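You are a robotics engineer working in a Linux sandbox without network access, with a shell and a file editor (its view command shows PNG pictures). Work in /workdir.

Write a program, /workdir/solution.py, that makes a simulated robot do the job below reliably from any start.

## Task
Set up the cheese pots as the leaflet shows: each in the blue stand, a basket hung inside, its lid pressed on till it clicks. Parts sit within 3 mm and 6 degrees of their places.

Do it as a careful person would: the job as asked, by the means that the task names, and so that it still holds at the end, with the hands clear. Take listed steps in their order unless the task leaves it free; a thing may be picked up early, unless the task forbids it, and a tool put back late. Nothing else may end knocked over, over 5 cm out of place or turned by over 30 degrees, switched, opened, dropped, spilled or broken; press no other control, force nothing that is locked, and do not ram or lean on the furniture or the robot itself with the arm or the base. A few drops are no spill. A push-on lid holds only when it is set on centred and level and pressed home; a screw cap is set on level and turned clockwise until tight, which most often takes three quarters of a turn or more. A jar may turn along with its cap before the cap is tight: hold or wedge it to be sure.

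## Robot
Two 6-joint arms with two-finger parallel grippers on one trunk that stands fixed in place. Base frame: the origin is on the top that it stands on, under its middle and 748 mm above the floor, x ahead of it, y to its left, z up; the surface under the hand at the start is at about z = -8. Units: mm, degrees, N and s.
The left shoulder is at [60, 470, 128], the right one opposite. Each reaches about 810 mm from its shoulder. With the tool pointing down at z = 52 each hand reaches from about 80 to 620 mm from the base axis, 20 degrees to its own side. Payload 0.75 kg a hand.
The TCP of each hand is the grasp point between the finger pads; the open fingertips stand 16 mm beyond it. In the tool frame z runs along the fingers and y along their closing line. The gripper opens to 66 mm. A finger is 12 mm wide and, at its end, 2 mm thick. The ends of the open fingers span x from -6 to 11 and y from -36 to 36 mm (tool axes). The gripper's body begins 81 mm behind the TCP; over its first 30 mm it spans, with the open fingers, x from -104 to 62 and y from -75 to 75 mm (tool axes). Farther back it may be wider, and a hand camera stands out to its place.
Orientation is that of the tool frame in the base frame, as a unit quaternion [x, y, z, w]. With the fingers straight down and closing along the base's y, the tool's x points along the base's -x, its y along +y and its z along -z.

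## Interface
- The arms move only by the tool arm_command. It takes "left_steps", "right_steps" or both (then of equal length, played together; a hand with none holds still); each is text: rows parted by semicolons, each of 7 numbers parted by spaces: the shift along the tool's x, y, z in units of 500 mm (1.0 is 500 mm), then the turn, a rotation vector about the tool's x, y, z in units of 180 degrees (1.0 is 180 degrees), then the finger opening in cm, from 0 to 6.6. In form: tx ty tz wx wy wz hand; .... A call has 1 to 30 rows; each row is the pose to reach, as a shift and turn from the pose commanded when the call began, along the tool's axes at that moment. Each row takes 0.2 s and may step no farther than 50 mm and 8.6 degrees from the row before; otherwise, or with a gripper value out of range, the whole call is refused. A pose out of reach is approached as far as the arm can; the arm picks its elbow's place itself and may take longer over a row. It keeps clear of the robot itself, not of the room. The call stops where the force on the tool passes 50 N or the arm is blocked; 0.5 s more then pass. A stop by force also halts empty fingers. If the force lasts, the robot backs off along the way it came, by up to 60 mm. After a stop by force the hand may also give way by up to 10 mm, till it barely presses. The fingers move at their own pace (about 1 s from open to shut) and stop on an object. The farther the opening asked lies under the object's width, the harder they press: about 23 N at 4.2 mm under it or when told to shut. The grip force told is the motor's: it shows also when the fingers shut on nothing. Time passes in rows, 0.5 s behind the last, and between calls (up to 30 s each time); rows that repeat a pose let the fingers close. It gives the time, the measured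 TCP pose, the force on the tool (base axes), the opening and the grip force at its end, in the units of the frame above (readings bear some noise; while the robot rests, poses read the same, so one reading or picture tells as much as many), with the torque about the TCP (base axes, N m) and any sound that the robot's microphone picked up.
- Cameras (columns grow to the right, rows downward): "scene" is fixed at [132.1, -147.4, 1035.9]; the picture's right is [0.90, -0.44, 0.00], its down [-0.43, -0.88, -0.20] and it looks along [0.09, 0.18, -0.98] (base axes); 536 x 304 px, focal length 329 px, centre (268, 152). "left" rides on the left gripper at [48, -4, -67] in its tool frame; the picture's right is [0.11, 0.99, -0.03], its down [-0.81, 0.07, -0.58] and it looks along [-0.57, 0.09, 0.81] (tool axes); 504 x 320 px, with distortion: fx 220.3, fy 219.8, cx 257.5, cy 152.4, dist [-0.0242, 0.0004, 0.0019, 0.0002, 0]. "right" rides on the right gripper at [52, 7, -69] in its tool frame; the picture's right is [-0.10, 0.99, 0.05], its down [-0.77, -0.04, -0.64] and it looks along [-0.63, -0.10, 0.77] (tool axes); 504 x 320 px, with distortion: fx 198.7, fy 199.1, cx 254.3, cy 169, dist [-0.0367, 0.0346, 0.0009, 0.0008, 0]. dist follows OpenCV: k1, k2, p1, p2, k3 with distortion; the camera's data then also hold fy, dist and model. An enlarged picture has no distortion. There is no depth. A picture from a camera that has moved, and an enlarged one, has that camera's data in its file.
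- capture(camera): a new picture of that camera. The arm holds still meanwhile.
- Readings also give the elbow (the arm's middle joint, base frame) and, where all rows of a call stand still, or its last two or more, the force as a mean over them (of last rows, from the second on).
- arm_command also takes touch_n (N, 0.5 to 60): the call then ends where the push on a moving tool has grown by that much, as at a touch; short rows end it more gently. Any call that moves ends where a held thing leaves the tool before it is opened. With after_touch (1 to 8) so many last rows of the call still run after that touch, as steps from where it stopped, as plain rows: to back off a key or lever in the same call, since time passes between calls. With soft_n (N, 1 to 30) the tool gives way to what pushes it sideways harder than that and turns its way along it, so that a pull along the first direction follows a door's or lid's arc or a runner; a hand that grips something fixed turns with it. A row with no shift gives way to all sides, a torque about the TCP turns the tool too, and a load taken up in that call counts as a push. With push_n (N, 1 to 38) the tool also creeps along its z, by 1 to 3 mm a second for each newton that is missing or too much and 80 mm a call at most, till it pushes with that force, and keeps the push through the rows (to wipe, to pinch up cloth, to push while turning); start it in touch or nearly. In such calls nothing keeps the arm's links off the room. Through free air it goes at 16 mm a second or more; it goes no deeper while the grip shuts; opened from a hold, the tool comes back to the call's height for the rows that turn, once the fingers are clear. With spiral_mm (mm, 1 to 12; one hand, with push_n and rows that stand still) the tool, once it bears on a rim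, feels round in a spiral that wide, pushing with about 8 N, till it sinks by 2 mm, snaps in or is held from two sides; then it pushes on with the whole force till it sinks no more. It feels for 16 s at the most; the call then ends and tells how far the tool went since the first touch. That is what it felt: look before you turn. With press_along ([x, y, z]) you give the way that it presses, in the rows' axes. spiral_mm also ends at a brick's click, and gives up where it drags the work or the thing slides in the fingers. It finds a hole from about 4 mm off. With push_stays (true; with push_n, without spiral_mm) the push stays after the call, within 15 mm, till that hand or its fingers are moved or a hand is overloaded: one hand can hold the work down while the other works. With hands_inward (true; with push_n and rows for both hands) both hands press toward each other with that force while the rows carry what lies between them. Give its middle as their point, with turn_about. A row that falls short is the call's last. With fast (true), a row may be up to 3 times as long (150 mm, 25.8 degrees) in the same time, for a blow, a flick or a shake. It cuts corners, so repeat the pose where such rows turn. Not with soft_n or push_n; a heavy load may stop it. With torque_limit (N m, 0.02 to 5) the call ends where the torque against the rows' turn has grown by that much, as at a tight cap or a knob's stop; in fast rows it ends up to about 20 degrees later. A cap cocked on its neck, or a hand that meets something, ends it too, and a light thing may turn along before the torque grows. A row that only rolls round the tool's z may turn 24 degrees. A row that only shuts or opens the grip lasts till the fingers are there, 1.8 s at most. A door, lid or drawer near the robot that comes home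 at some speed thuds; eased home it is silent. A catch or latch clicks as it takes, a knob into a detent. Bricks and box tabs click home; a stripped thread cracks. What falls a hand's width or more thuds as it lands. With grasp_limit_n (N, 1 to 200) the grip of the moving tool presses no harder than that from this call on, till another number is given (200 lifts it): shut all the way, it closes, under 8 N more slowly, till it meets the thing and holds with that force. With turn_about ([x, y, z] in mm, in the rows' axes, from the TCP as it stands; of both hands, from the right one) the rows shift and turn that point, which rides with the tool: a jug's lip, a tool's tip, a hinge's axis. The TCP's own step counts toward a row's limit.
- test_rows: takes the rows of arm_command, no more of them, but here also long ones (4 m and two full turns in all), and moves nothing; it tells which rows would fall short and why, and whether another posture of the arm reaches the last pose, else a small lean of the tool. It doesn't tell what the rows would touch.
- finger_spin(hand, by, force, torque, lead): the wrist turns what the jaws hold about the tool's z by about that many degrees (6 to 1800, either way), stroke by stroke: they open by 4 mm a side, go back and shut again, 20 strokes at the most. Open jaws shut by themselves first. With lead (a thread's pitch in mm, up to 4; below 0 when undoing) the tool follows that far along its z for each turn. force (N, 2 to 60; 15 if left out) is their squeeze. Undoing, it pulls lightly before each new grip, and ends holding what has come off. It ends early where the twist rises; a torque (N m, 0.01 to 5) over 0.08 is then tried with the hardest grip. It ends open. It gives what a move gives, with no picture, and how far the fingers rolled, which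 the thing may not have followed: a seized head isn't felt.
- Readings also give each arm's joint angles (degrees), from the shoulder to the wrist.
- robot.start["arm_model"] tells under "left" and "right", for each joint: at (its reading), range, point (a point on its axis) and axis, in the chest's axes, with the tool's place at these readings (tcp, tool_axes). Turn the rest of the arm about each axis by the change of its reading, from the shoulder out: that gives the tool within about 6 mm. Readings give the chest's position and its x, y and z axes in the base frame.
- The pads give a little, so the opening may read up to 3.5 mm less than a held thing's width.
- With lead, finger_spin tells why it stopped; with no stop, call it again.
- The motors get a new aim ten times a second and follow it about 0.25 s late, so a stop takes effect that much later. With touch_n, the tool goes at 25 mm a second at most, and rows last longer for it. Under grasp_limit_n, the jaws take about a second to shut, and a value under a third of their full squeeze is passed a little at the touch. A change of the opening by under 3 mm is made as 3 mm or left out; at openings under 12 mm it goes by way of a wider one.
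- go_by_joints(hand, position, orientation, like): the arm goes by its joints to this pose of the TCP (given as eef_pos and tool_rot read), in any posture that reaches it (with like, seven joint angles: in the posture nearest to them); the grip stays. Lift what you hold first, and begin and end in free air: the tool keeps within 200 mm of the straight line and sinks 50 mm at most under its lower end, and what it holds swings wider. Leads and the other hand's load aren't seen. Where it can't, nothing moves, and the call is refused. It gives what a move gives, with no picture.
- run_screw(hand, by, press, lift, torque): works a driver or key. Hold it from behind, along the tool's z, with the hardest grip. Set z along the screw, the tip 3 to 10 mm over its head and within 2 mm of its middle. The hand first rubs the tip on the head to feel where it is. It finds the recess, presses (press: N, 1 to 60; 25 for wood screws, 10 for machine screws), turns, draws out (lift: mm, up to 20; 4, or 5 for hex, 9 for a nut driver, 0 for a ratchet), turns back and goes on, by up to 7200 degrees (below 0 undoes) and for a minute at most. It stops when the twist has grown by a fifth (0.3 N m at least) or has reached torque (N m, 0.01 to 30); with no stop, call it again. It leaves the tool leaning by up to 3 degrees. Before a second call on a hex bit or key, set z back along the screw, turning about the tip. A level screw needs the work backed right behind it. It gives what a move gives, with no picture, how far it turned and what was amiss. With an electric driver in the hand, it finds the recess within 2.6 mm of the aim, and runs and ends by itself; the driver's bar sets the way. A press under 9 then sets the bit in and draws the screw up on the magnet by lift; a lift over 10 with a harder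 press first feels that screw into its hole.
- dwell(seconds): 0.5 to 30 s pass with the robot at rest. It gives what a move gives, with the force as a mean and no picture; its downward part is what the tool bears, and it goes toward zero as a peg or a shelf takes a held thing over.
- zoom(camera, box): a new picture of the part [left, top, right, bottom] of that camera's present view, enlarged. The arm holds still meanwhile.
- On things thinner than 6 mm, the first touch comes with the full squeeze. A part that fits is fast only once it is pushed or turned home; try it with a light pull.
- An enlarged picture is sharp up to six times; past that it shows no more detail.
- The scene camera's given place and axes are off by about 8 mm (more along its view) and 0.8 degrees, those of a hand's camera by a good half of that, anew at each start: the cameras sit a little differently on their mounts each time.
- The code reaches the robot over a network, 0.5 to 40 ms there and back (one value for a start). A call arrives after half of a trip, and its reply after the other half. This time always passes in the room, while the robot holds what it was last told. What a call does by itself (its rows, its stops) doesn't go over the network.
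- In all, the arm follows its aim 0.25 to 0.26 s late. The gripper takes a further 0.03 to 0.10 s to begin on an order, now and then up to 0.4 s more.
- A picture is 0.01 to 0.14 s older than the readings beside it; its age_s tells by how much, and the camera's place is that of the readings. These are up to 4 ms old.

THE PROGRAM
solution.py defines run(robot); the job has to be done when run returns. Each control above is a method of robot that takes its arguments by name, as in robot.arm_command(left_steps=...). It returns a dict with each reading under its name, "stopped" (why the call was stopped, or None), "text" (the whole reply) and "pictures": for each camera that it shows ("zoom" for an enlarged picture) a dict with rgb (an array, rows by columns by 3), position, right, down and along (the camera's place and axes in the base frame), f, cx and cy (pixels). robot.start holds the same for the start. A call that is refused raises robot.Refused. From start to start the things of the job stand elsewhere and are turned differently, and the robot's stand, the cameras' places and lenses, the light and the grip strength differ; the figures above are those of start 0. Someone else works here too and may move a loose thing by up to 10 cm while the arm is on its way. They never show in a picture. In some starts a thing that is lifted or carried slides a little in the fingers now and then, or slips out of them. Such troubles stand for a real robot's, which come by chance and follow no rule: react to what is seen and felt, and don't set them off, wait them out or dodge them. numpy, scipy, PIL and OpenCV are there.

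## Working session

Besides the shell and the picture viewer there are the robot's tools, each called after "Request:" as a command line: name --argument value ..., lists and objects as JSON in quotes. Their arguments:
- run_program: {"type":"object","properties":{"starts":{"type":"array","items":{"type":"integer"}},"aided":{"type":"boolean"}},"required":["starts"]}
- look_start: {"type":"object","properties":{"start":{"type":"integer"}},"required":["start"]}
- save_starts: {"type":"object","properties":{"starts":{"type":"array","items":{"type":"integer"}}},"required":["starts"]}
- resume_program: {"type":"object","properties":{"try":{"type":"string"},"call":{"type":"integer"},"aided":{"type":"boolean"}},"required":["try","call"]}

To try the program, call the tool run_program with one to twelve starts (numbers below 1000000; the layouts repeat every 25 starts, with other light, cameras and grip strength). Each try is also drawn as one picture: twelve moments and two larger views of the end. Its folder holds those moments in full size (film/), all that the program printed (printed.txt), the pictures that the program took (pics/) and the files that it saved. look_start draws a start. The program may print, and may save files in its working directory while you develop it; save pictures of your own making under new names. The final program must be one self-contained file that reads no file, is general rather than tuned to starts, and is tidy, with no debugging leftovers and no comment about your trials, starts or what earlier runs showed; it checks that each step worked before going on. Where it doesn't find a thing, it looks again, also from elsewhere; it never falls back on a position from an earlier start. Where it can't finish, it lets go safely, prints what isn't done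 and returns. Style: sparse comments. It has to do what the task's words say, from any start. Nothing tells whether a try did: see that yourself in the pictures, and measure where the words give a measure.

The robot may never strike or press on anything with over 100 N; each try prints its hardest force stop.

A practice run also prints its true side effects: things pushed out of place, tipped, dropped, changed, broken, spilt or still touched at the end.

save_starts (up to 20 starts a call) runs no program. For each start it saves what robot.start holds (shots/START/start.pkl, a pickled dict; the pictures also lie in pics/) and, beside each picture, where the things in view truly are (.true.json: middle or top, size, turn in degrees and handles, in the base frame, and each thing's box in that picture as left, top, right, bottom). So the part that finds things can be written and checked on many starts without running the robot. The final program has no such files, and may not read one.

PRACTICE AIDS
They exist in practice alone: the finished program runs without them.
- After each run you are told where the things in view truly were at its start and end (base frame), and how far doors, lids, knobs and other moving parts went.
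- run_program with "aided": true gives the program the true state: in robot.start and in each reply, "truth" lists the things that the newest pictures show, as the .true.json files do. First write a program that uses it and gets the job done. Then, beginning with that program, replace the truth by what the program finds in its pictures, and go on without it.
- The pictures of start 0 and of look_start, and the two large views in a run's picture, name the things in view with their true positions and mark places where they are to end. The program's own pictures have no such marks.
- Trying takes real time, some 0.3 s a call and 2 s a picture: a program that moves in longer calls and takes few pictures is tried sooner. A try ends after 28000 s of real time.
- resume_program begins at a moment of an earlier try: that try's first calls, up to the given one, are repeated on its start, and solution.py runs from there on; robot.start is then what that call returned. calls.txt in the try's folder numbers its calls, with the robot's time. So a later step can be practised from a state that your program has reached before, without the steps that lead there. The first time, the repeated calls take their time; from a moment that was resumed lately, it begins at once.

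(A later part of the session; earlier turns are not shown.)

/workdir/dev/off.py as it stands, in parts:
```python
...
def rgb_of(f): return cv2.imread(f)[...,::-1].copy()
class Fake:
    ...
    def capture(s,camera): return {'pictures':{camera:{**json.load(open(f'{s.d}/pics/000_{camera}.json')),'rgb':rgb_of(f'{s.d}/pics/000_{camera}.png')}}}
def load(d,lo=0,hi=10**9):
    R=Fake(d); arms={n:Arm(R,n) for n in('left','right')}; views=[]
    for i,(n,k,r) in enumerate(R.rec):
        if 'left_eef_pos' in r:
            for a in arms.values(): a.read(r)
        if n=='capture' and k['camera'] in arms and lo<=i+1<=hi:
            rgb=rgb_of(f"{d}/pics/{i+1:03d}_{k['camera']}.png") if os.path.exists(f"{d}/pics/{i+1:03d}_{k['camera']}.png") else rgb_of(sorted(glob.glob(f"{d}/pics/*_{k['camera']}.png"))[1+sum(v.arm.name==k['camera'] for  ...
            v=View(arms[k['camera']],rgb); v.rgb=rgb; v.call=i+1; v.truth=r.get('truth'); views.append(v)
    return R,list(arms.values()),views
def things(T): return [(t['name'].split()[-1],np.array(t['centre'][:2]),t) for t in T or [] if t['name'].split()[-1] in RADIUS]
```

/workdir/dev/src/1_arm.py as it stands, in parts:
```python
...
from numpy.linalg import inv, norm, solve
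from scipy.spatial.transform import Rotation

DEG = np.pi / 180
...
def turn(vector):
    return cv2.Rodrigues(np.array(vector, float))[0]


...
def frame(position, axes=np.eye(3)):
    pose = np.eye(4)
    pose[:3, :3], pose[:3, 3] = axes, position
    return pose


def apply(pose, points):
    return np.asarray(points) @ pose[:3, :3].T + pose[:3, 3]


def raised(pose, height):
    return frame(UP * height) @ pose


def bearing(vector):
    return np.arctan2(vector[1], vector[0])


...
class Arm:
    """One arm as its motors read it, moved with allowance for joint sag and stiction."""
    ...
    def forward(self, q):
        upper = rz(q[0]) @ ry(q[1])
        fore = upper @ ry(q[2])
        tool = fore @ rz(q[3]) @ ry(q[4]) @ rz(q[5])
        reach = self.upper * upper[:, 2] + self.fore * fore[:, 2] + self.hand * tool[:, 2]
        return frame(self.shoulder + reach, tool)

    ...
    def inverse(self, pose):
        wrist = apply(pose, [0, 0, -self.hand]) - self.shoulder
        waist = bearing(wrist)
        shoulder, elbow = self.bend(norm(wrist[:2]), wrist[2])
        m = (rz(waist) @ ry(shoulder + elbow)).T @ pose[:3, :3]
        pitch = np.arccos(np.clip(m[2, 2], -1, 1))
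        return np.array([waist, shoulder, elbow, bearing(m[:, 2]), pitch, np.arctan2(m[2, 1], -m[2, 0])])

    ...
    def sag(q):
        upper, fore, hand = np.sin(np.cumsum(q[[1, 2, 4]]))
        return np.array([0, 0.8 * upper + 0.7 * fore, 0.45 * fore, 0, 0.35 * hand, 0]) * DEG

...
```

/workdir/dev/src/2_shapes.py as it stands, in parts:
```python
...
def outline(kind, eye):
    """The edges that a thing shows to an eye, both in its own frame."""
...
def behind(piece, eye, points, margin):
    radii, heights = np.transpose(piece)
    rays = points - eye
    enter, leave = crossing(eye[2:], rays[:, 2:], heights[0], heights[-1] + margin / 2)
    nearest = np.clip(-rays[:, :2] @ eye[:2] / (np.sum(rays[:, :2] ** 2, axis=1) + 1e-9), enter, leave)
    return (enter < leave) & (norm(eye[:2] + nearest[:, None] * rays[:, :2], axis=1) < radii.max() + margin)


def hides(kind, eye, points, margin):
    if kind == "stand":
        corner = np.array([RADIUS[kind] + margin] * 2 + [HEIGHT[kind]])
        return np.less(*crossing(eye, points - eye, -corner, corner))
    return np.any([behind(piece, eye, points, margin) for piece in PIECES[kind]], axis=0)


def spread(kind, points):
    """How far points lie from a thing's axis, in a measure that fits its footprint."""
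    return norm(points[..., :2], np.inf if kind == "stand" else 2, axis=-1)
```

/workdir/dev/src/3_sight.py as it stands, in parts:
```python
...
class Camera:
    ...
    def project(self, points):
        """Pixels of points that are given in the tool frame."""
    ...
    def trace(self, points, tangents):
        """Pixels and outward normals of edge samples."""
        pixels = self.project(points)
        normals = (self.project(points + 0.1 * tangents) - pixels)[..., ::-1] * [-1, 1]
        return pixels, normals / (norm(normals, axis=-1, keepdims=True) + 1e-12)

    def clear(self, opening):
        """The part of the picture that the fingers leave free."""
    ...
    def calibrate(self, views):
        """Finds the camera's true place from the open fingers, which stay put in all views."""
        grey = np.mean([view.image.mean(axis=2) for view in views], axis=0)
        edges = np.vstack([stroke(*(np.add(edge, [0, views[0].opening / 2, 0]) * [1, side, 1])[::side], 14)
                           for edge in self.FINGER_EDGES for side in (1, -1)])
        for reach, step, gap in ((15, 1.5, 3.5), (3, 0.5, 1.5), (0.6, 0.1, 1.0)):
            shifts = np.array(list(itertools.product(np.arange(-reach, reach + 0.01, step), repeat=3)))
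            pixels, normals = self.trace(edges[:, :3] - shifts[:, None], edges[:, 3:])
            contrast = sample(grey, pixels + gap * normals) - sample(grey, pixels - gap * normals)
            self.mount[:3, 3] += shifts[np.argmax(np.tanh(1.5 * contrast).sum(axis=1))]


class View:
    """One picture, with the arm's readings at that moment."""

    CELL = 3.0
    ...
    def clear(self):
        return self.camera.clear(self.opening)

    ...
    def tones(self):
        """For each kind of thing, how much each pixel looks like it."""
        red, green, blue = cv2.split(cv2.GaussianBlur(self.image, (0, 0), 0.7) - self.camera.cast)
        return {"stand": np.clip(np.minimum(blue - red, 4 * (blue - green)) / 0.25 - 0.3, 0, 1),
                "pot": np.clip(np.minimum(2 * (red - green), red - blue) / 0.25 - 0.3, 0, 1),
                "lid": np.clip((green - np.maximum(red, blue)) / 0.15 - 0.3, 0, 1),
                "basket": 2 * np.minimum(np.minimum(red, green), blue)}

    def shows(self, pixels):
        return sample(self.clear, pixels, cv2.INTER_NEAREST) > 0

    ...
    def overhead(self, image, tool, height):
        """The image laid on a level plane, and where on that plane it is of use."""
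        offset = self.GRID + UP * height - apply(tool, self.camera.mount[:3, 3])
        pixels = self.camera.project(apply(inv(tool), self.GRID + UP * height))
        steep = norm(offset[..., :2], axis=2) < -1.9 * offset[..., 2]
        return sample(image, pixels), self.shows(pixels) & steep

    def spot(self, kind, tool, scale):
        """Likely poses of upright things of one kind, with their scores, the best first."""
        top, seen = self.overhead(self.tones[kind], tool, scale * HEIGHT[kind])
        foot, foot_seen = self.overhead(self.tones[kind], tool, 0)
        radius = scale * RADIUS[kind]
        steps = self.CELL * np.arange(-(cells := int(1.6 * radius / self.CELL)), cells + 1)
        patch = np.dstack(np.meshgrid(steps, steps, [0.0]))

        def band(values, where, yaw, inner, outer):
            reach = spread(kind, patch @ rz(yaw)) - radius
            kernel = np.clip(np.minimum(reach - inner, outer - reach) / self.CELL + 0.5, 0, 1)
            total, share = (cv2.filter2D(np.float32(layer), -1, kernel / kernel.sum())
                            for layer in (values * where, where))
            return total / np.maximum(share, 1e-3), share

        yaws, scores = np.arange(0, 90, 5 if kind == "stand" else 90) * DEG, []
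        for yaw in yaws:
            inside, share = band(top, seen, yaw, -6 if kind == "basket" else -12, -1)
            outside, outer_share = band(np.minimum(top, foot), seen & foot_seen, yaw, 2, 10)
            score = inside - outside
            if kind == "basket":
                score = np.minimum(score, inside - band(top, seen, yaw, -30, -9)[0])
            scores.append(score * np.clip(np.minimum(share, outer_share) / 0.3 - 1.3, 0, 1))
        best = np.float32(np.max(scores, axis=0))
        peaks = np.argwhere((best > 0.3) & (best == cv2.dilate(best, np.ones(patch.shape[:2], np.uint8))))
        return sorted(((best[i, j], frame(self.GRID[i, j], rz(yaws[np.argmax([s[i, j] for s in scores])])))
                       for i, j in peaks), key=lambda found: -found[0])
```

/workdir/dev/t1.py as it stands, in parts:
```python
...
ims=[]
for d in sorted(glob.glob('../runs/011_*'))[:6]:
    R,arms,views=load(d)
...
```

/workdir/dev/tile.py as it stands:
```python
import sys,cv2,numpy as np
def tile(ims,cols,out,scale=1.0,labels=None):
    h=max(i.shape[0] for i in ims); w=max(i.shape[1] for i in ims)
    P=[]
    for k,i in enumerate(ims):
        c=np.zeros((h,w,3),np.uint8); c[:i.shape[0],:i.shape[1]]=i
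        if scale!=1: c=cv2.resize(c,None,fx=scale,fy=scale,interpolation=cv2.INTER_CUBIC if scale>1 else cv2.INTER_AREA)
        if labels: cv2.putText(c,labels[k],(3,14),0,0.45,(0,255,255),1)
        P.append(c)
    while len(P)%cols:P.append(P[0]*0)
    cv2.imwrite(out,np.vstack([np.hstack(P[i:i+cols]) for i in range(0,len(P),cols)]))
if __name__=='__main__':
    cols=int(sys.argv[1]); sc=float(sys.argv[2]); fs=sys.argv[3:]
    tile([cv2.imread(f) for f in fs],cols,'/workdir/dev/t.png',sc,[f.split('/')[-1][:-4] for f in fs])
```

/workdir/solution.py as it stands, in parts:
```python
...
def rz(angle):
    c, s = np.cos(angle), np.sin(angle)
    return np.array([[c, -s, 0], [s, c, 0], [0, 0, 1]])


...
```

View /workdir/dev/t.png

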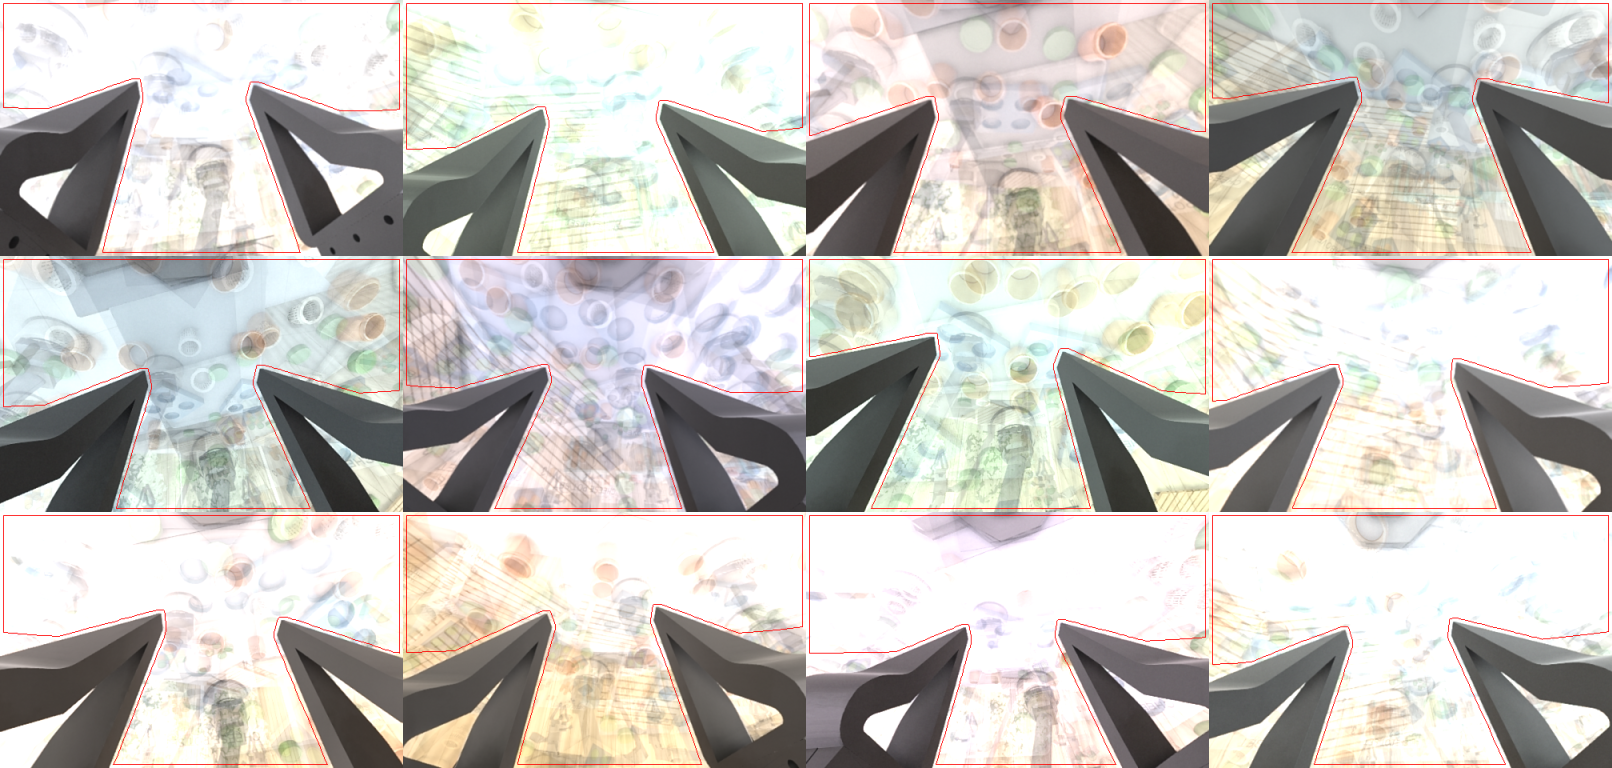

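```bash
cd /workdir && ls runs/011_start1/pics/*.png | xargs -n1 basename | tr '\n' ' '; echo; ls runs/011_start12/pics/*.png | xargs -n1 basename | tr '\n' ' '; python3 - <<'E'
import pickle,json,glob
s,rec,snap=pickle.load(open('runs/011_start1/rec.pkl','rb'))
print([(i+1,list(r['pictures']['left']['position'].round().astype(int).tolist())) for i,(n,k,r) in enumerate(rec) if n=='capture' and k['camera']=='left'])
print([(f[-13:-10],[round(x) for x in json.load(open(f))['position']]) for f in sorted(glob.glob('runs/011_start1/pics/*left.json'))])
E
```

```text
000_left.png 000_right.png 000_scene.png 005_left.png 007_left.png 010_left.png 012_left.png 014_left.png 017_left.png 019_left.png 040_right.png 042_right.png 045_right.png 047_right.png 049_right.png 052_right.png 054_right.png 
000_left.png 000_right.png 000_scene.png 005_left.png 007_left.png 010_left.png 012_left.png 014_left.png 017_left.png 019_left.png 040_right.png 042_right.png 045_right.png 047_right.png 049_right.png 052_right.png 054_right.png [(4, [269, 447, 338]), (6, [178, 292, 335]), (8, [1, 265, 333]), (10, [54, 298, 316]), (12, [135, 294, 312]), (14, [198, 336, 314]), (16, [230, 427, 322])]
[('000', [288, 102, 274]), ('005', [269, 447, 338]), ('007', [178, 292, 335]), ('010', [1, 265, 333]), ('012', [54, 298, 316]), ('014', [135, 294, 312]), ('017', [198, 336, 314]), ('019', [230, 427, 322])]
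```

```bash
cd /workdir && python3 - <<'E'
p='/workdir/dev/off.py'; s=open(p).read()
a=s.index("def load("); b=s.index("def things")
s=s[:a]+'''def load(d,lo=0,hi=10**9):
    R=Fake(d); arms={n:Arm(R,n) for n in('left','right')}; views=[]
    files={n:sorted(glob.glob(f'{d}/pics/*_{n}.png'),key=lambda f:int(os.path.basename(f).split('_')[0]))[1:] for n in arms}
    for i,(n,k,r) in enumerate(R.rec):
        if 'left_eef_pos' in r:
            for a in arms.values(): a.read(r)
        if n=='capture' and k['camera'] in arms and files[k['camera']]:
            f=files[k['camera']].pop(0)
            assert norm(json.load(open(f[:-3]+'json'))['position']-r['pictures'][k['camera']]['position'])<.3,f
            if lo<=i+1<=hi:
                rgb=rgb_of(f); v=View(arms[k['camera']],rgb); v.rgb=rgb; v.call=i+1; v.truth=r.get('truth'); v.file=f; views.append(v)
    return R,list(arms.values()),views
'''+s[b:]+'''
COL=dict(stand=(0,255,255),pot=(255,0,0),basket=(0,0,255),lid=(255,0,255))
def draw(W,v,bodies=None,k=2,sup=None):
    im=cv2.resize(v.rgb[...,::-1],None,fx=k,fy=k,interpolation=cv2.INTER_CUBIC); T=inv(W.tool(v.arm,v.q))
    for b in bodies or W.bodies:
        e,share=W.visible(v,b)
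        if not len(e): continue
        U=v.camera.project(apply(T@W.pose(b),W.scale*e[:,:3]))
        for u in U: cv2.circle(im,tuple(int(round(a)) for a in (u+.5)*k-.5),1,COL[b.kind],-1)
        if sup and b in sup: cv2.putText(im,'%.2f'%sup[b],tuple(int(a) for a in U.mean(0)*k),0,.7,(0,0,0),2)
    return im
'''
open(p,'w').write(s)
E
cat > dev/src/4_world.py <<'E'


MAST = [[(52, 0), (52, 45)], [(34, 45), (34, 400)]]


def nudge(step):
    """The pose of a small shift (mm) and turn (degrees)."""
    return frame(step[:3], turn(step[3:] * DEG))


class Body:
    """A thing of the job. Its parent is the stand, an arm, or None on the table."""

    def __init__(self, kind, slot):
        self.kind, self.slot = kind, slot
        self.parent, self.base, self.hole = None, np.eye(4), None
        self.trust, self.support, self.share = 0, 0.0, 0.0


class World:
    """A Kalman filter over the things' places, their common size and the arms' reading errors.

    Its frame is the robot's base frame, moved up or down so that the table lies at z = 0.
    """

    FLEX = [1.5] * 6 + [0.5] * 3 + [2.0] * 3 + [0.6] * 3
    PLAY = np.array([0.9] * 3 + [0.3] * 3)
    LOOSE = {"stand": [5, 5, 0, 0, 0, 3], **dict.fromkeys(PIECES, [4, 4, 0, 0, 0, 0])}

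    def __init__(self, arms):
        self.state, self.cov = np.zeros(0), np.zeros((0, 0))
        self.common = self.extend([0.05, 6.0])
        self.state[self.common] = 1.0, 4.0
        self.flex = {arm: self.extend(self.FLEX) for arm in arms}
        self.play = {arm: self.extend(self.PLAY) for arm in arms}
        self.last = {arm: arm.q for arm in arms}
        self.bodies, self.stand = [], None

    @property
    def scale(self):
        return self.state[0]

    def extend(self, sigmas):
        self.state = np.r_[self.state, np.zeros(len(sigmas))]
        self.cov = block_diag(self.cov, np.diag(np.square(sigmas)))
        return np.arange(len(self.state) - len(sigmas), len(self.state))

    def fade(self, slot, keep, sigmas):
        self.state[slot] *= keep
        self.cov[slot] *= keep
        self.cov[:, slot] *= keep
        self.cov[slot, slot] += (1 - keep**2) * np.square(sigmas)

    def put(self, body, pose, sigmas, parent=None):
        """Forgets where a body was, and takes it to be about at this pose."""
        body.parent, body.base = parent, np.eye(4)
        self.fade(body.slot, 0, sigmas)
        body.base = inv(self.pose(body)) @ pose
        return body

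    def keep(self, arm, q):
        return np.exp(-norm(q - self.last[arm]) / (30 * DEG))

    def tool(self, arm, q=None):
        """Where the tool truly is when the joints read q."""
        q = arm.q if q is None else q
        flex = self.state[self.flex[arm]]
        bent = q + flex[:6] * DEG
        bent[[1, 2, 4]] += flex[6:9] * arm.sag(q)[[1, 2, 4]]
        slack = flex[9:] + self.keep(arm, q) * self.state[self.play[arm]]
        return raised(arm.forward(bent), self.state[1]) @ nudge(slack)

    def reading(self, arm, pose):
        """The pose that the arm has to read for its tool to be truly at `pose`."""
        read = pose
        for _ in range(3):
            q = arm.inverse(read)
            read = pose @ inv(self.tool(arm, q)) @ arm.forward(q)
        return read

    def pose(self, body):
        local = body.base @ nudge(self.state[body.slot])
        if isinstance(body.parent, Arm):
            return self.tool(body.parent) @ local
        return self.pose(body.parent) @ local if body.parent else local

    def place(self, body):
        return self.pose(body)[:3, 3]

    def visible(self, view, body):
        """The samples of a body's outline that a view should show, and their share of all."""
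        tool, pose = self.tool(view.arm, view.q), self.pose(body)
        eye = apply(tool, view.camera.mount[:3, 3])
        edges = outline(body.kind, apply(inv(pose), eye) / self.scale)
        points = apply(pose, self.scale * edges[:, :3])
        shown = view.shows(view.camera.project(apply(inv(tool), points))[None])[0]
        shown &= norm(points - eye, axis=1) < 700
        for piece in MAST:
            shown &= ~behind(piece, eye, points, 4)
        for other in self.bodies:
            if other is not body and other.trust > 0 and shown.any() and not self.rivals(body, other):
                back = inv(self.pose(other))
                shown &= ~hides(other.kind, apply(back, eye) / self.scale, apply(back, points) / self.scale, 1.5)
        return edges[shown], shown.mean()

    def rivals(self, body, other):
        """Whether two things on the table claim the same spot."""
        if body.parent or other.parent or "stand" in (body.kind, other.kind):
            return False
        return norm(self.place(body) - self.place(other)) < 42 * self.scale

    def linearise(self, view, samples):
        """Pixels and normals of edge samples, and how the state moves them along the normals."""
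        def locate(part):
            back = inv(self.tool(view.arm, view.q))
            return np.vstack([apply(back @ self.pose(body), self.scale * (edges[:, :3] + part * edges[:, 3:]))
                              for body, edges in samples.items()])

        points = locate(0)
        pixels, normals = view.camera.trace(points, locate(1) - points)
        slots = np.concatenate([self.common, self.flex[view.arm], self.play[view.arm], *(b.slot for b in samples)])
        slots, slopes = slots[self.cov[slots, slots] > 0], []
        for slot in slots:
            self.state[slot] += 1e-3
            slopes.append(np.sum((view.camera.project(locate(0)) - pixels) * normals, axis=1) / 1e-3)
            self.state[slot] -= 1e-3
        grain = view.camera.focal[0] / norm(points - view.camera.mount[:3, 3], axis=1)
        return pixels, normals, grain, slots, np.transpose(slopes)

    def fit(self, view, bodies):
        """Pulls the bodies' outlines onto the picture's edges, and notes how well each is borne out."""
        prior, doubt = self.state.copy(), self.cov
        for widths in ((1.5, 1.2, 1.0, 0.8, 0.6), (0.5, 0.4, 0.3, 0.2, 0.1), (0.1, 0.05, 0, 0)):
            samples = {}
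            for body in bodies:
                edges, body.share = self.visible(view, body)
                body.support = 0.0
                if len(edges) >= 8:
                    samples[body] = edges
            if not samples:
                self.state = prior
                return
            pixels, normals, grain, slots, slopes = self.linearise(view, samples)
            offsets, strengths = view.edges(pixels, normals)
            counts = [len(edges) for edges in samples.values()]
            noise = np.hypot(0.45, 0.25 * grain)
            worth = np.minimum(1, 2 / np.sqrt(np.repeat(counts, counts))) / noise**2
            cov, rows = doubt[np.ix_(slots, slots)], np.arange(len(pixels))
            leeway = np.sqrt(np.sum(slopes @ cov * slopes, axis=1)).clip(None, 8)
            so_far, shift = slopes @ (self.state - prior)[slots], np.zeros(len(pixels))
            for width in widths:
                window = np.hypot(1.5 * noise, width * leeway)[:, None]
                fits = np.tanh(strengths / 0.25) * np.exp(-0.5 * ((offsets - shift[:, None]) / window) ** 2)
                chosen = fits.argmax(axis=1)
                weighted = slopes.T * worth * fits[rows, chosen]
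                gain = inv(np.eye(len(slots)) + weighted @ slopes @ cov) @ weighted
                change = doubt[:, slots] @ (gain @ (offsets[rows, chosen] + so_far))
                shift = slopes @ change[slots] - so_far
            self.state = prior + change
        self.cov = doubt - doubt[:, slots] @ (gain @ slopes) @ doubt[slots]
        self.cov = (self.cov + self.cov.T) / 2
        hits = ((strengths > 0.06) & (abs(offsets - shift[:, None]) < 2 * noise[:, None])).any(axis=1)
        for body, own in zip(samples, np.split(hits, np.cumsum(counts))):
            body.support = own.mean()

    def register(self, view, bodies):
        """Learns from those of the bodies that the picture bears out, and returns them."""
        while bodies:
            before = self.state.copy(), self.cov
            self.fit(view, bodies)
            tried = [body for body in bodies if body.support > 0]
            bodies = [body for body in tried if body.support > 0.5]
            if len(bodies) == len(tried):
                break
            self.state, self.cov = before
        return bodies

    def observe(self, view):
        """Updates the known things from a view, and takes in those that are new or have moved."""
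        self.fade(self.play[view.arm], min(self.keep(view.arm, view.q), 0.98), self.PLAY)
        self.last[view.arm] = view.q
        seen = self.register(view, self.bodies)
        for body in self.bodies:
            if body.share > 0.5:
                body.trust = min(body.trust + 1, 3) if body in seen else body.trust - (body.support < 0.4)
        fresh = []
        for kind in PIECES:
            for _, pose in view.spot(kind, self.tool(view.arm, view.q), self.scale)[:8]:
                if all(spread(b.kind, (inv(self.pose(b)) @ pose)[:3, 3]) > self.scale * (RADIUS[b.kind] + 15)
                       for b in seen + [self.stand]):
                    fresh.append(self.put(Body(kind, self.extend(np.zeros(6))), pose, self.LOOSE[kind]))
                    fresh[-1].score = _
        self.fresh = fresh
        for body in self.register(view, fresh):
            if body.share > 0.5 and body.support > 0.65:
                body.trust = 1
                self.bodies = [other for other in self.bodies if not self.rivals(body, other)] + [body]
        self.bodies = [body for body in self.bodies if body.trust > 0 or body.parent or body is self.stand]

    def anchor(self, views):
        """Ties one arm's readings to the stand, by the view that shows the stand best."""
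        arm = views[0].arm
        found = [(score, pose, view) for view in views
                 for score, pose in view.spot("stand", self.tool(arm, view.q), self.scale)[:1]]
        for _, pose, view in sorted(found, key=lambda item: -item[0]):
            pass
        return found
E
sed -i 's/^from scipy.spatial.transform import Rotation/from scipy.linalg import block_diag\nfrom scipy.spatial.transform import Rotation/' dev/src/1_arm.py
python3 - <<'E'
p='/workdir/dev/src/3_sight.py'; s=open(p).read()
s=s.replace("""            self.mount[:3, 3] += shifts[np.argmax(np.tanh(1.5 * contrast).sum(axis=1))]
""","""            self.mount[:3, 3] += shifts[np.argmax(np.tanh(1.5 * contrast).sum(axis=1))]
        table = (abs(View.GRID[..., :2] - [250, 0]) < [250, 400]).all(axis=2)
        laid = [view.overhead(view.image, view.arm.forward(view.q), 0) for view in views]
        colours = np.vstack([image[seen & table] for image, seen in laid])
        self.cast = np.median(colours - colours.mean(axis=1, keepdims=True), axis=0)
""").replace('''"""Finds the camera's true place from the open fingers, which stay put in all views."""''','''"""Takes the camera's true place from the open fingers, and its cast from the grey table."""''')
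open(p,'w').write(s)
E
cat > dev/t2.py <<'E'
from off import *
for d in sorted(glob.glob('../runs/011_*')):
    R,arms,views=load(d); W=World(arms); st=[t for k,p,t in things(views[-1].truth) if k=='stand'][0]
    for a in arms:
        V=[v for v in views if v.arm is a]; a.camera.calibrate(V); t=time.time(); F=W.anchor(V)
        print(d[-7:],a.name[0],a.camera.cast,'%.1fs'%(time.time()-t),' | '.join('%d: %.2f %+.0f %+.0f %+.0f'%(V.index(v),s,*(p[:2,3]-st['centre'][:2]),(bearing(p[:3,0])/DEG-st['yaw']+45)%90-45) for s,p,v in F))
E
cd dev && python3 t2.py
```

```text
_start1 l [-0.02 -0.    0.02] 2.5s 1: 0.77 -5 +17 -1 | 3: 0.88 -5 +11 -6 | 4: 0.74 -5 +17 -1 | 5: 0.53 -2 +29 -1
_start1 r [-0.04  0.05 -0.01] 2.4s 1: 0.61 -11 +11 -1 | 3: 0.90 -26 -10 -1 | 4: 0.72 -14 +8 -1 | 5: 0.67 -8 -1 -1
start12 l [ 0.03 -0.02 -0.01] 2.5s 1: 0.57 -4 -4 +0 | 3: 0.60 -1 -22 -10 | 4: 0.57 +8 -13 -5 | 5: 0.63 -1 +5 +0
start12 r [-0.03  0.01  0.01] 2.5s 1: 0.69 -31 -1 +0 | 3: 0.64 -46 -13 +0 | 4: 0.50 -37 -7 +5 | 5: 0.78 -25 +5 +0
start14 l [-0.06  0.01  0.05] 2.6s 4: 0.32 +17 +40 +8
start14 r [-0.02 -0.03  0.05] 2.5s 0: 0.34 -31 +7 +3 | 1: 0.42 -10 +13 -2 | 2: 0.49 -22 +16 -2 | 3: 0.68 -7 +13 -2 | 4: 0.53 -4 +13 +3 | 5: 0.47 -4 +10 +3 | 6: 0.47 -1 +4 +3
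start16 l [-0.05  0.04  0.01] 2.5s 1: 0.43 +9 +16 +0 | 3: 0.78 -9 +22 +0 | 4: 0.71 +0 +10 +0 | 5: 0.35 +39 +7 +10
start16 r [ 0.   -0.01 -0.  ] 2.5s 1: 0.39 +21 -5 -5 | 3: 0.60 +6 +1 -5 | 4: 0.55 +12 +1 -5 | 5: 0.50 +15 +4 +0
start18 l [ 0.04 -0.01 -0.02] 2.6s 1: 0.54 -14 -5 +0 | 3: 0.68 -20 +4 +0 | 4: 0.63 -14 -2 +0 | 5: 0.54 -11 -5 +0
start18 r [ 0.04 -0.01 -0.03] 2.6s 1: 0.51 +1 +1 +0 | 3: 0.80 -17 -23 -5 | 4: 0.88 -11 +4 -5 | 5: 0.46 -47 +1 -25
_start2 l [ 0.02 -0.04  0.03] 2.6s 1: 0.40 +4 +35 +0 | 3: 0.66 +16 +23 +10 | 4: 0.71 +1 +26 +0 | 5: 0.57 +19 +41 +0
_start2 r [-0.02  0.    0.01] 2.5s 0: 0.50 -2 -31 +5 | 1: 0.49 +1 -1 +5 | 3: 0.64 +13 +23 +0 | 4: 0.49 +13 +5 +5 | 5: 0.46 +7 -13 +5
start20 l [-0.03  0.    0.03] 2.6s 2: 0.48 -4 -12 -7 | 3: 0.43 -10 -30 +3
start20 r [-0.06 -0.01  0.06] 2.5s 1: 0.35 +11 +15 -2 | 2: 0.44 -7 +3 -2 | 5: 0.34 +281 -48 +8
start22 l [-0.07  0.01  0.05] 2.6s 4: 0.58 +15 +21 -5
start22 r [ 0.   -0.01 -0.  ] 2.7s 1: 0.48 +12 -18 +0 | 2: 0.56 +6 -6 +0 | 3: 0.73 +18 -6 +0 | 4: 0.57 +9 -12 +0 | 5: 0.54 +6 -18 +0 | 6: 0.46 +345 -105 +5
_start3 l [-0.02  0.01  0.01] 2.7s 1: 0.63 +2 +22 -6 | 3: 0.60 +5 -8 -1 | 4: 0.51 +14 +16 -6 | 5: 0.43 +26 +37 -6
_start3 r [-0.05  0.03  0.01] 2.7s 1: 0.52 +287 -2 +19 | 3: 0.89 -7 -20 +4 | 4: 0.72 -10 -23 +4 | 5: 0.68 -13 -23 +4
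_start8 l [-0.05 -0.    0.05] 2.6s 1: 0.57 -1 -6 -1 | 3: 0.85 -19 +12 -1 | 4: 0.70 -10 -3 -1 | 5: 0.65 +5 -6 +9
_start8 r [-0.06 -0.01  0.07] 2.6s 1: 0.54 +14 -18 +4 | 3: 0.76 +17 +3 -1 | 4: 0.67 +14 -6 -1 | 5: 0.85 +11 -18 -1
```

```bash
cd /workdir/dev && cat > t3.py <<'E'
from off import *
ims=[]
for s,ai,idx in ((14,0,(3,4)),(20,1,(2,3,5)),(20,0,(3,)),(22,1,(6,)),(3,1,(1,))):
    R,arms,views=load(f'../runs/011_start{s}'); a=arms[ai]; V=[v for v in views if v.arm is a]; a.camera.calibrate(V)
    for i in idx:
        v=V[i]; ims+=[v.rgb[...,::-1],(np.dstack([v.tones[k] for k in('stand','lid','pot')])*255*v.clear[...,None]).astype(np.uint8)]
tile(ims,4,'t.png',.8)
E
python3 t3.py
```

```text
(no output)
```

View /workdir/dev/t.png

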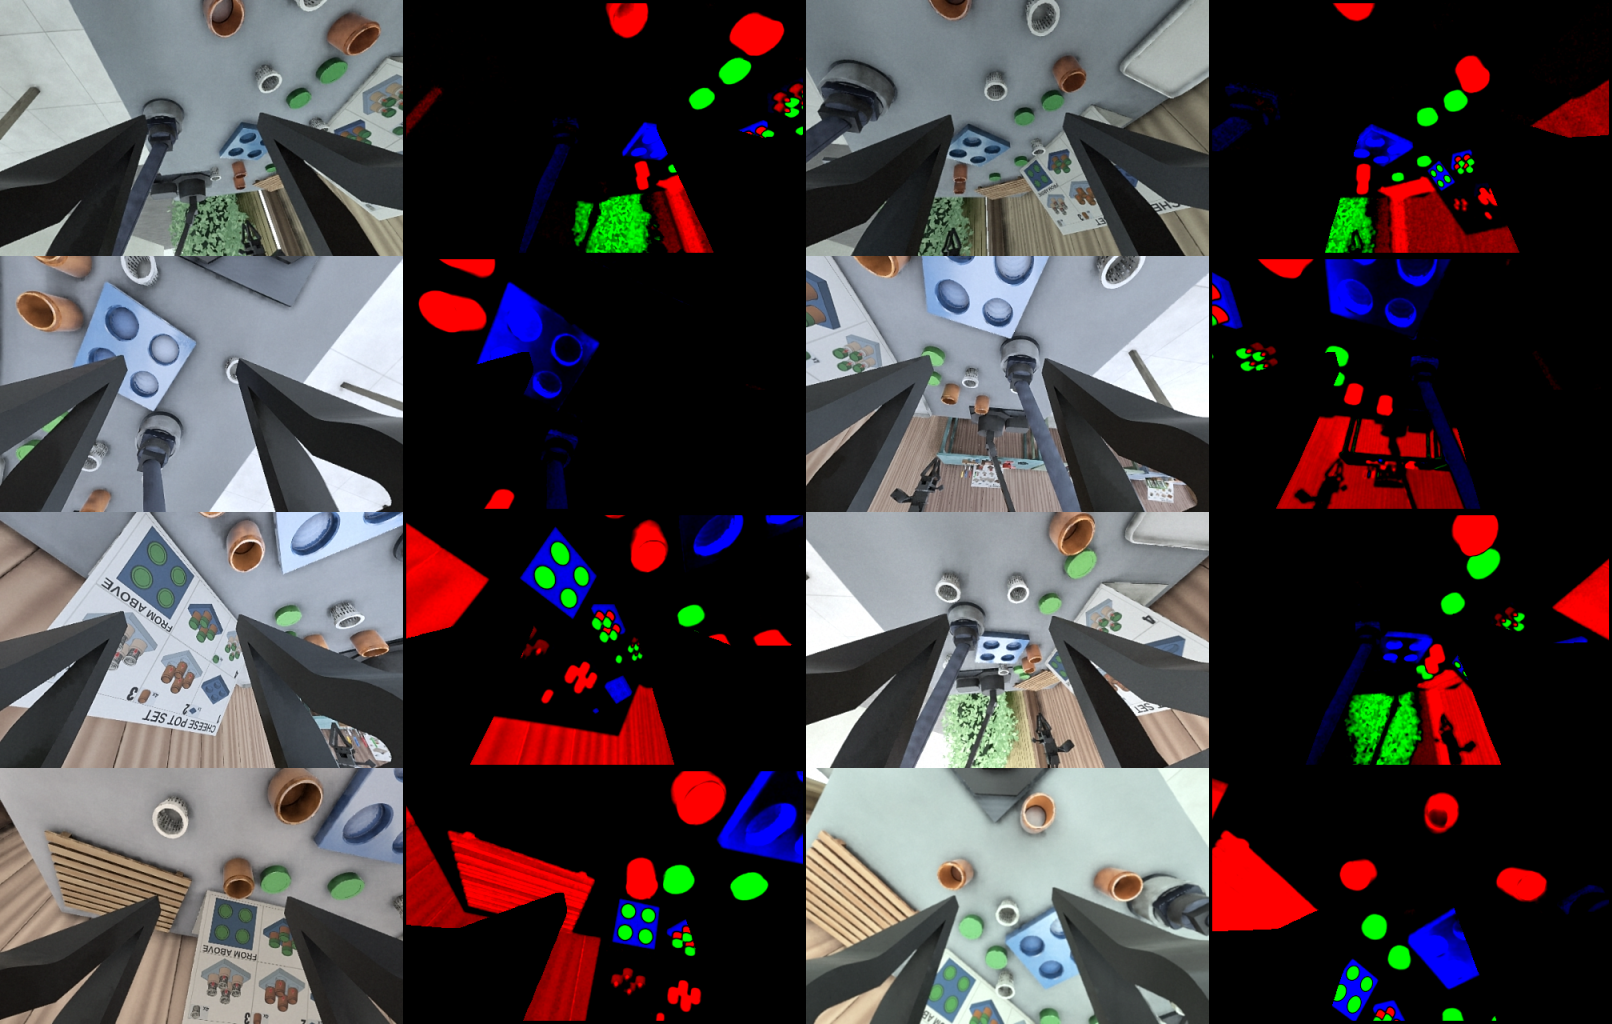

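```bash
cd /workdir/dev && python3 - <<'E'
p='src/3_sight.py'; s=open(p).read()
s=s.replace("""        return {"stand": np.clip(np.minimum(blue - red, 4 * (blue - green)) / 0.25 - 0.3, 0, 1),
""","""        glare = np.exp(2.5 * np.clip(blue - np.median(blue[self.clear > 0]), 0, 0.35))
        return {"stand": np.clip(glare * np.minimum(blue - red, 4 * (blue - green)) / 0.1 - 0.5, 0, 1),
""")
s=s.replace("""        radius = scale * RADIUS[kind]
        steps""","""        beside = np.minimum(top, foot)
        if kind == "lid":  # The leaflet shows lids too, on blue.
            beside = np.maximum(beside, self.overhead(self.tones["stand"], tool, scale * HEIGHT[kind])[0])
        radius = scale * RADIUS[kind]
        steps""").replace("band(np.minimum(top, foot), seen","band(beside, seen")
open(p,'w').write(s)
p='src/4_world.py'; s=open(p).read()
s=s[:s.index("    def anchor(")]+'''    def find_stand(self, views):
        """A new body for the stand, from the view that shows it best."""
        found = [(score, pose, view) for view in views
                 for score, pose in view.spot("stand", self.tool(view.arm, view.q), self.scale)]
        for _, pose, view in sorted(found, key=lambda item: -item[0]):
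            if self.stand:
                yaw = bearing((inv(pose) @ self.pose(self.stand))[:3, 0])
                pose = pose @ frame(0, rz(round(yaw / (90 * DEG)) * 90 * DEG))
            self.arrive(view)
            stand = self.create("stand", pose)
            if self.register(view, [stand], 0.7):
                stand.trust = 3
                return stand
        return None

    def merge(self, body, twin):
        """Takes in that two bodies, as found by the two arms, are one thing."""
        link = np.zeros((6, len(self.state)))
        link[:, body.slot], link[:, twin.slot] = np.eye(6), -np.eye(6)
        step = inv(self.pose(body)) @ self.pose(twin)
        gain = self.cov @ link.T @ inv(link @ self.cov @ link.T + np.eye(6))
        self.state = self.state + gain @ [*step[:3, 3], 0, 0, bearing(step[:3, 0]) / DEG]
        self.cov = self.cov - gain @ link @ self.cov
'''
s=s.replace('''    def observe(self, view):
        """Updates the known things from a view, and takes in those that are new or have moved."""
        self.fade(self.play[view.arm], min(self.keep(view.arm, view.q), 0.98), self.PLAY)
        self.last[view.arm] = view.q
''','''    def arrive(self, view):
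        self.fade(self.play[view.arm], min(self.keep(view.arm, view.q), 0.98), self.PLAY)
        self.last[view.arm] = view.q

    def observe(self, view):
        """Updates the known things from a view, and takes in those that are new or have moved."""
        self.arrive(view)
''')
s=s.replace("fresh.append(self.put(Body(kind, self.extend(np.zeros(6))), pose, self.LOOSE[kind]))","fresh.append(self.create(kind, pose))")
s=s.replace('''    def keep(self''','''    def create(self, kind, pose):
        return self.put(Body(kind, self.extend(np.zeros(6))), pose, self.LOOSE[kind])

    def keep(self''')
s=s.replace("def register(self, view, bodies):","def register(self, view, bodies, least=0.5):").replace("if body.support > 0.5]","if body.support > least]")
s=s.replace("""self.register(view, fresh):
            if body.share > 0.5 and body.support > 0.65:""","""self.register(view, fresh, 0.7):
            if body.share > 0.5:""")
s=s.replace("""        if body.parent or other.parent or "stand" in (body.kind, other.kind):
            return False
""","""        if body.parent or other.parent or "stand" in (body.kind, other.kind):
            return body.kind == other.kind == "stand"
""")
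open(p,'w').write(s)
E
cat > t4.py <<'E'
from off import *
import collections
S=collections.defaultdict(list)
for d in sorted(glob.glob('../runs/011_*')):
    t0=time.time(); R,arms,views=load(d); W=World(arms); T=things(views[-1].truth)
    for a in arms:
        V=[v for v in views if v.arm is a]; a.camera.calibrate(V); st=W.find_stand(V)
        print(d[-7:],a.name,st and '%.2f %.2f'%(st.support,st.share),end='; ')
        if st and W.stand: W.merge(W.stand,st)
        elif st: W.stand=st; W.bodies=[st]
    def near(b):
        c=[norm(p-W.place(b)[:2]) for k,p,t in T if k==b.kind]; return min(c) if c else 999
    for v in views:
        old=list(W.bodies); W.observe(v)
        for b in old:
            if b.share>.5: S['known',b.kind,near(b)<35].append(b.support)
        for b in W.fresh:
            if b.share>.5: S['fresh',b.kind,near(b)<35].append(b.support); S['score',b.kind,near(b)<35].append(b.score)
    B=[b for b in W.bodies if near(b)<35]; A=np.array([W.place(b)[:2] for b in B]); Q=np.array([min((p for k,p,t in T if k==b.kind),key=lambda p:norm(p-W.place(b)[:2])) for b in B])
    a,q=(A-A.mean(0))@[1,1j],(Q-Q.mean(0))@[1,1j]; c=np.vdot(a,q)/np.vdot(a,a); e=abs(a*c/abs(c)-q)
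    ts=[t for k,p,t in T if k=='stand'][0]['size'][0]/184
    print('n',len(B),len(T),'false',[(b.kind,b.trust,W.place(b)[:2].round().tolist()) for b in W.bodies if b not in B],'trust',''.join(str(b.trust) for b in B),'err %.1f %.1f zoom %.3f scale %.3f/%.3f %.0fs'%(np.sqrt(np.mean(e**2)),e.max(),abs(c),W.scale,ts,time.time()-t0))
for k in sorted(S): print(k,len(S[k]),np.percentile(S[k],[0,5,25,50,75,95,100]))
E
OMP_NUM_THREADS=1 python3 t4.py
```

```text
_start1 left 0.92 0.99; _start1 right 0.92 0.94; n 13 13 false [] trust 3233333333232 err 0.8 1.2 zoom 0.998 scale 1.000/1.005 11s
start12 left 0.97 1.00; start12 right 0.98 1.00; n 12 12 false [('pot', 3, [142.0, 26.0])] trust 333333323322 err 1.2 2.4 zoom 1.004 scale 0.925/0.935 11s
start14 left None; start14 right 0.92 0.99; n 11 13 false [] trust 32133333332 err 15.8 34.4 zoom 1.008 scale 0.953/0.924 12s
start16 left 0.94 0.75; start16 right 0.96 0.93; n 13 13 false [] trust 3333313311111 err 4.7 10.1 zoom 1.005 scale 0.994/1.016 12s
start18 left 0.95 0.95; start18 right 0.91 0.68; n 12 13 false [] trust 332233333331 err 0.8 1.4 zoom 1.001 scale 0.945/0.957 11s
_start2 left 0.97 0.85; _start2 right 0.84 0.84; n 13 13 false [] trust 0333131211111 err 8.8 21.0 zoom 0.987 scale 1.011/1.033 11s
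start20 left 0.98 0.52; start20 right 0.93 0.84; n 12 13 false [] trust 333333323122 err 1.4 3.7 zoom 0.996 scale 0.982/0.984 11s
start22 left 0.98 1.00; start22 right 0.86 0.94; n 12 13 false [] trust 333333332333 err 0.9 1.4 zoom 1.003 scale 1.021/1.033 11s
_start3 left 0.96 0.83; _start3 right 0.91 0.98; n 13 13 false [] trust 3333333333323 err 1.1 1.5 zoom 1.004 scale 1.027/1.043 12s
_start8 left 0.87 0.85; _start8 right 0.96 0.90; n 13 13 false [] trust 3233333323232 err 1.6 5.0 zoom 0.997 scale 1.006/1.016 11s
('fresh', 'basket', np.False_) 324 [0.02 0.07 0.15 0.22 0.34 0.51 0.61]
('fresh', 'basket', np.True_) 56 [0.39 0.57 0.8  0.85 0.89 0.95 0.98]
('fresh', 'lid', np.False_) 56 [0.   0.16 0.34 0.4  0.5  0.66 0.78]
('fresh', 'lid', np.True_) 62 [0.05 0.4  0.81 0.86 0.9  0.98 1.  ]
('fresh', 'pot', np.False_) 290 [0.01 0.12 0.19 0.23 0.3  0.38 0.75]
('fresh', 'pot', np.True_) 64 [0.12 0.49 0.66 0.82 0.91 0.97 1.  ]
('known', 'basket', np.True_) 130 [0.07 0.24 0.75 0.84 0.87 0.94 0.98]
('known', 'lid', np.False_) 1 [0.13 0.13 0.13 0.13 0.13 0.13 0.13]
('known', 'lid', np.True_) 207 [0.   0.22 0.83 0.91 0.95 1.   1.  ]
('known', 'pot', np.False_) 5 [0.53 0.56 0.66 0.71 0.73 0.82 0.85]
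('known', 'pot', np.True_) 119 [0.1  0.52 0.78 0.86 0.92 0.97 1.  ]
('known', 'stand', np.True_) 80 [0.18 0.28 0.88 0.93 0.95 0.98 1.  ]
('score', 'basket', np.False_) 324 [0.3  0.31 0.36 0.44 0.55 0.73 0.96]
('score', 'basket', np.True_) 56 [0.36 0.39 0.55 0.65 0.78 0.94 1.03]
('score', 'lid', np.False_) 56 [0.3  0.33 0.4  0.51 0.58 0.66 0.71]
('score', 'lid', np.True_) 62 [0.3  0.47 0.92 0.96 0.97 0.99 0.99]
('score', 'pot', np.False_) 290 [0.3  0.32 0.44 0.63 0.84 0.94 1.  ]
('score', 'pot', np.True_) 64 [0.3  0.41 0.85 0.92 0.96 0.98 0.99]
```

```bash
cd /workdir/dev && cat > t5.py <<'E'
from off import *
R,arms,views=load(f'../runs/011_start{sys.argv[1]}'); W=World(arms); ims=[]
for a in arms:
    V=[v for v in views if v.arm is a]; a.camera.calibrate(V); st=W.find_stand(V)
    if st and W.stand: W.merge(W.stand,st)
    elif st: W.stand=st; W.bodies=[st]
    print(W.state[:2],W.state[W.flex[a]],W.state[st.slot])
for i,v in enumerate(views):
    old=list(W.bodies); W.observe(v)
    print(i,W.state[:2],W.state[W.flex[v.arm]][:9],W.state[W.play[v.arm]],' '.join('%s%.2f/%.1f'%(b.kind[0],b.support,b.share) for b in old if b.support))
    ims.append(draw(W,v))
tile([ims[int(i)] for i in sys.argv[2:]],3,'t.png',.52)
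E
OMP_NUM_THREADS=1 python3 t5.py 2 0 1 2 3 4 7 8 10 11
```

```text
[ 0.99 -0.33] [ 0.32 -0.87  0.83 -0.01 -0.41 -0.08 -0.04  0.04 -0.01  0.57  0.14  0.29  0.04 -0.24 -0.01] [ 0.34 -2.7   0.    0.    0.    0.55]
[1.02 2.64] [-2.18  1.9  -0.23  0.58 -0.36  0.63  0.08 -0.01 -0.   -0.73 -0.95  0.17 -0.37  0.17  0.1 ] [-7.28 -3.47  0.    0.    0.    0.1 ]
0 [1.01 0.89] [ 0.48 -1.37  0.66  0.25  0.1  -0.39  0.21  0.04 -0.09] [-0.15 -0.02  0.2   0.12  0.2  -0.27] s0.73/0.1
1 [1.02 1.45] [ 0.42 -1.89  0.87  0.2   0.33 -0.35  0.03  0.05 -0.06] [ 0.2  -0.02 -0.13  0.03 -0.11  0.48] s0.93/0.6 b0.61/1.0
2 [1.02 0.89] [ 0.76 -2.04  1.05 -0.    0.13  0.05  0.05  0.05 -0.06] [-0.16 -0.02  0.4   0.32 -0.06  0.37] s0.69/0.0 b0.27/1.0 b0.30/0.8 l0.33/0.2
3 [ 1.02 -2.16] [ 0.78 -2.33  1.08  0.24  0.07  0.18  0.12  0.05  0.19] [ 0.55 -0.33 -0.54  0.23  0.11  0.34] s0.89/0.6 l0.93/1.0 b0.83/0.8
4 [ 1.01 -2.37] [ 1.08 -2.09  1.    0.09 -0.04  0.31  0.03  0.05  0.11] [-0.45  0.84  0.11 -0.04 -0.03  0.17] s0.98/0.8 l0.98/0.8 b0.85/1.0 p0.79/1.0 b0.87/0.9
5 [ 1.01 -2.12] [ 1.21 -1.87  1.03 -0.02 -0.28  0.32 -0.05  0.05  0.01] [-1.08  1.12  0.38 -0.1  -0.3   0.13] s0.98/0.8 l1.00/0.9 b0.90/1.0 p0.86/0.9 b0.86/0.9 l0.83/1.0
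6 [ 1.01 -0.8 ] [ 1.23 -1.55  1.21 -0.08 -0.68  0.23 -0.14  0.06 -0.06] [-1.54  1.15  0.13 -0.   -0.39 -0.  ] s0.97/0.2 l0.97/1.0 b0.85/1.0 b0.84/0.8 l0.84/1.0
7 [1.01 0.53] [-2.58  2.53 -0.77  0.34 -0.2   0.44  0.02 -0.04 -0.05] [ 0.06 -0.04 -0.29  0.04  0.05  0.01] s0.39/0.5
8 [1.01 1.67] [-2.52  2.76 -1.01  0.4   0.24 -0.03  0.01 -0.05 -0.1 ] [ 0.25  0.16 -0.48  0.04  0.26 -0.25] s0.28/0.7 l0.22/1.0 b0.38/0.1 b0.70/0.2 b0.27/1.0
9 [1.01 1.89] [-2.29  2.88 -1.09  0.34  0.27  0.21 -0.05 -0.06 -0.08] [ 0.04  0.15 -0.34  0.04  0.01 -0.03] s0.36/0.2 p0.21/0.7 b0.25/0.9
10 [1.01 1.55] [-2.35  2.47 -1.01  0.47  0.26  0.15  0.25 -0.05 -0.21] [ 0.05 -0.72 -0.37 -0.39 -0.22  0.16] s0.84/0.8 l0.97/0.6 b0.75/0.5 p0.81/1.0
11 [1.01 1.51] [-2.25  2.47 -0.95  0.44  0.22  0.23  0.26 -0.04 -0.27] [ 0.1  -0.26  0.23 -0.37 -0.28  0.08] s0.25/1.0 l0.24/1.0 b0.46/1.0 p0.37/0.2 b0.51/1.0 l0.40/0.7
12 [1.01 1.3 ] [-2.05  2.06 -0.75  0.37  0.19  0.39  0.35 -0.03 -0.27] [ 0.09  0.49 -0.44 -0.71 -0.51 -0.21] s0.19/0.9 p0.36/1.0 l0.38/1.0 b0.40/1.0 l0.33/1.0 l0.93/0.7
13 [1.01 1.34] [-2.    1.78 -0.61  0.5   0.17  0.55  0.48 -0.02 -0.25] [-0.16  1.22 -0.28 -0.79 -0.58 -0.13] s0.31/0.4 b0.32/0.2 l0.98/1.0 p0.83/0.9 b0.31/1.0 l0.43/0.9 l0.36/1.0
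```

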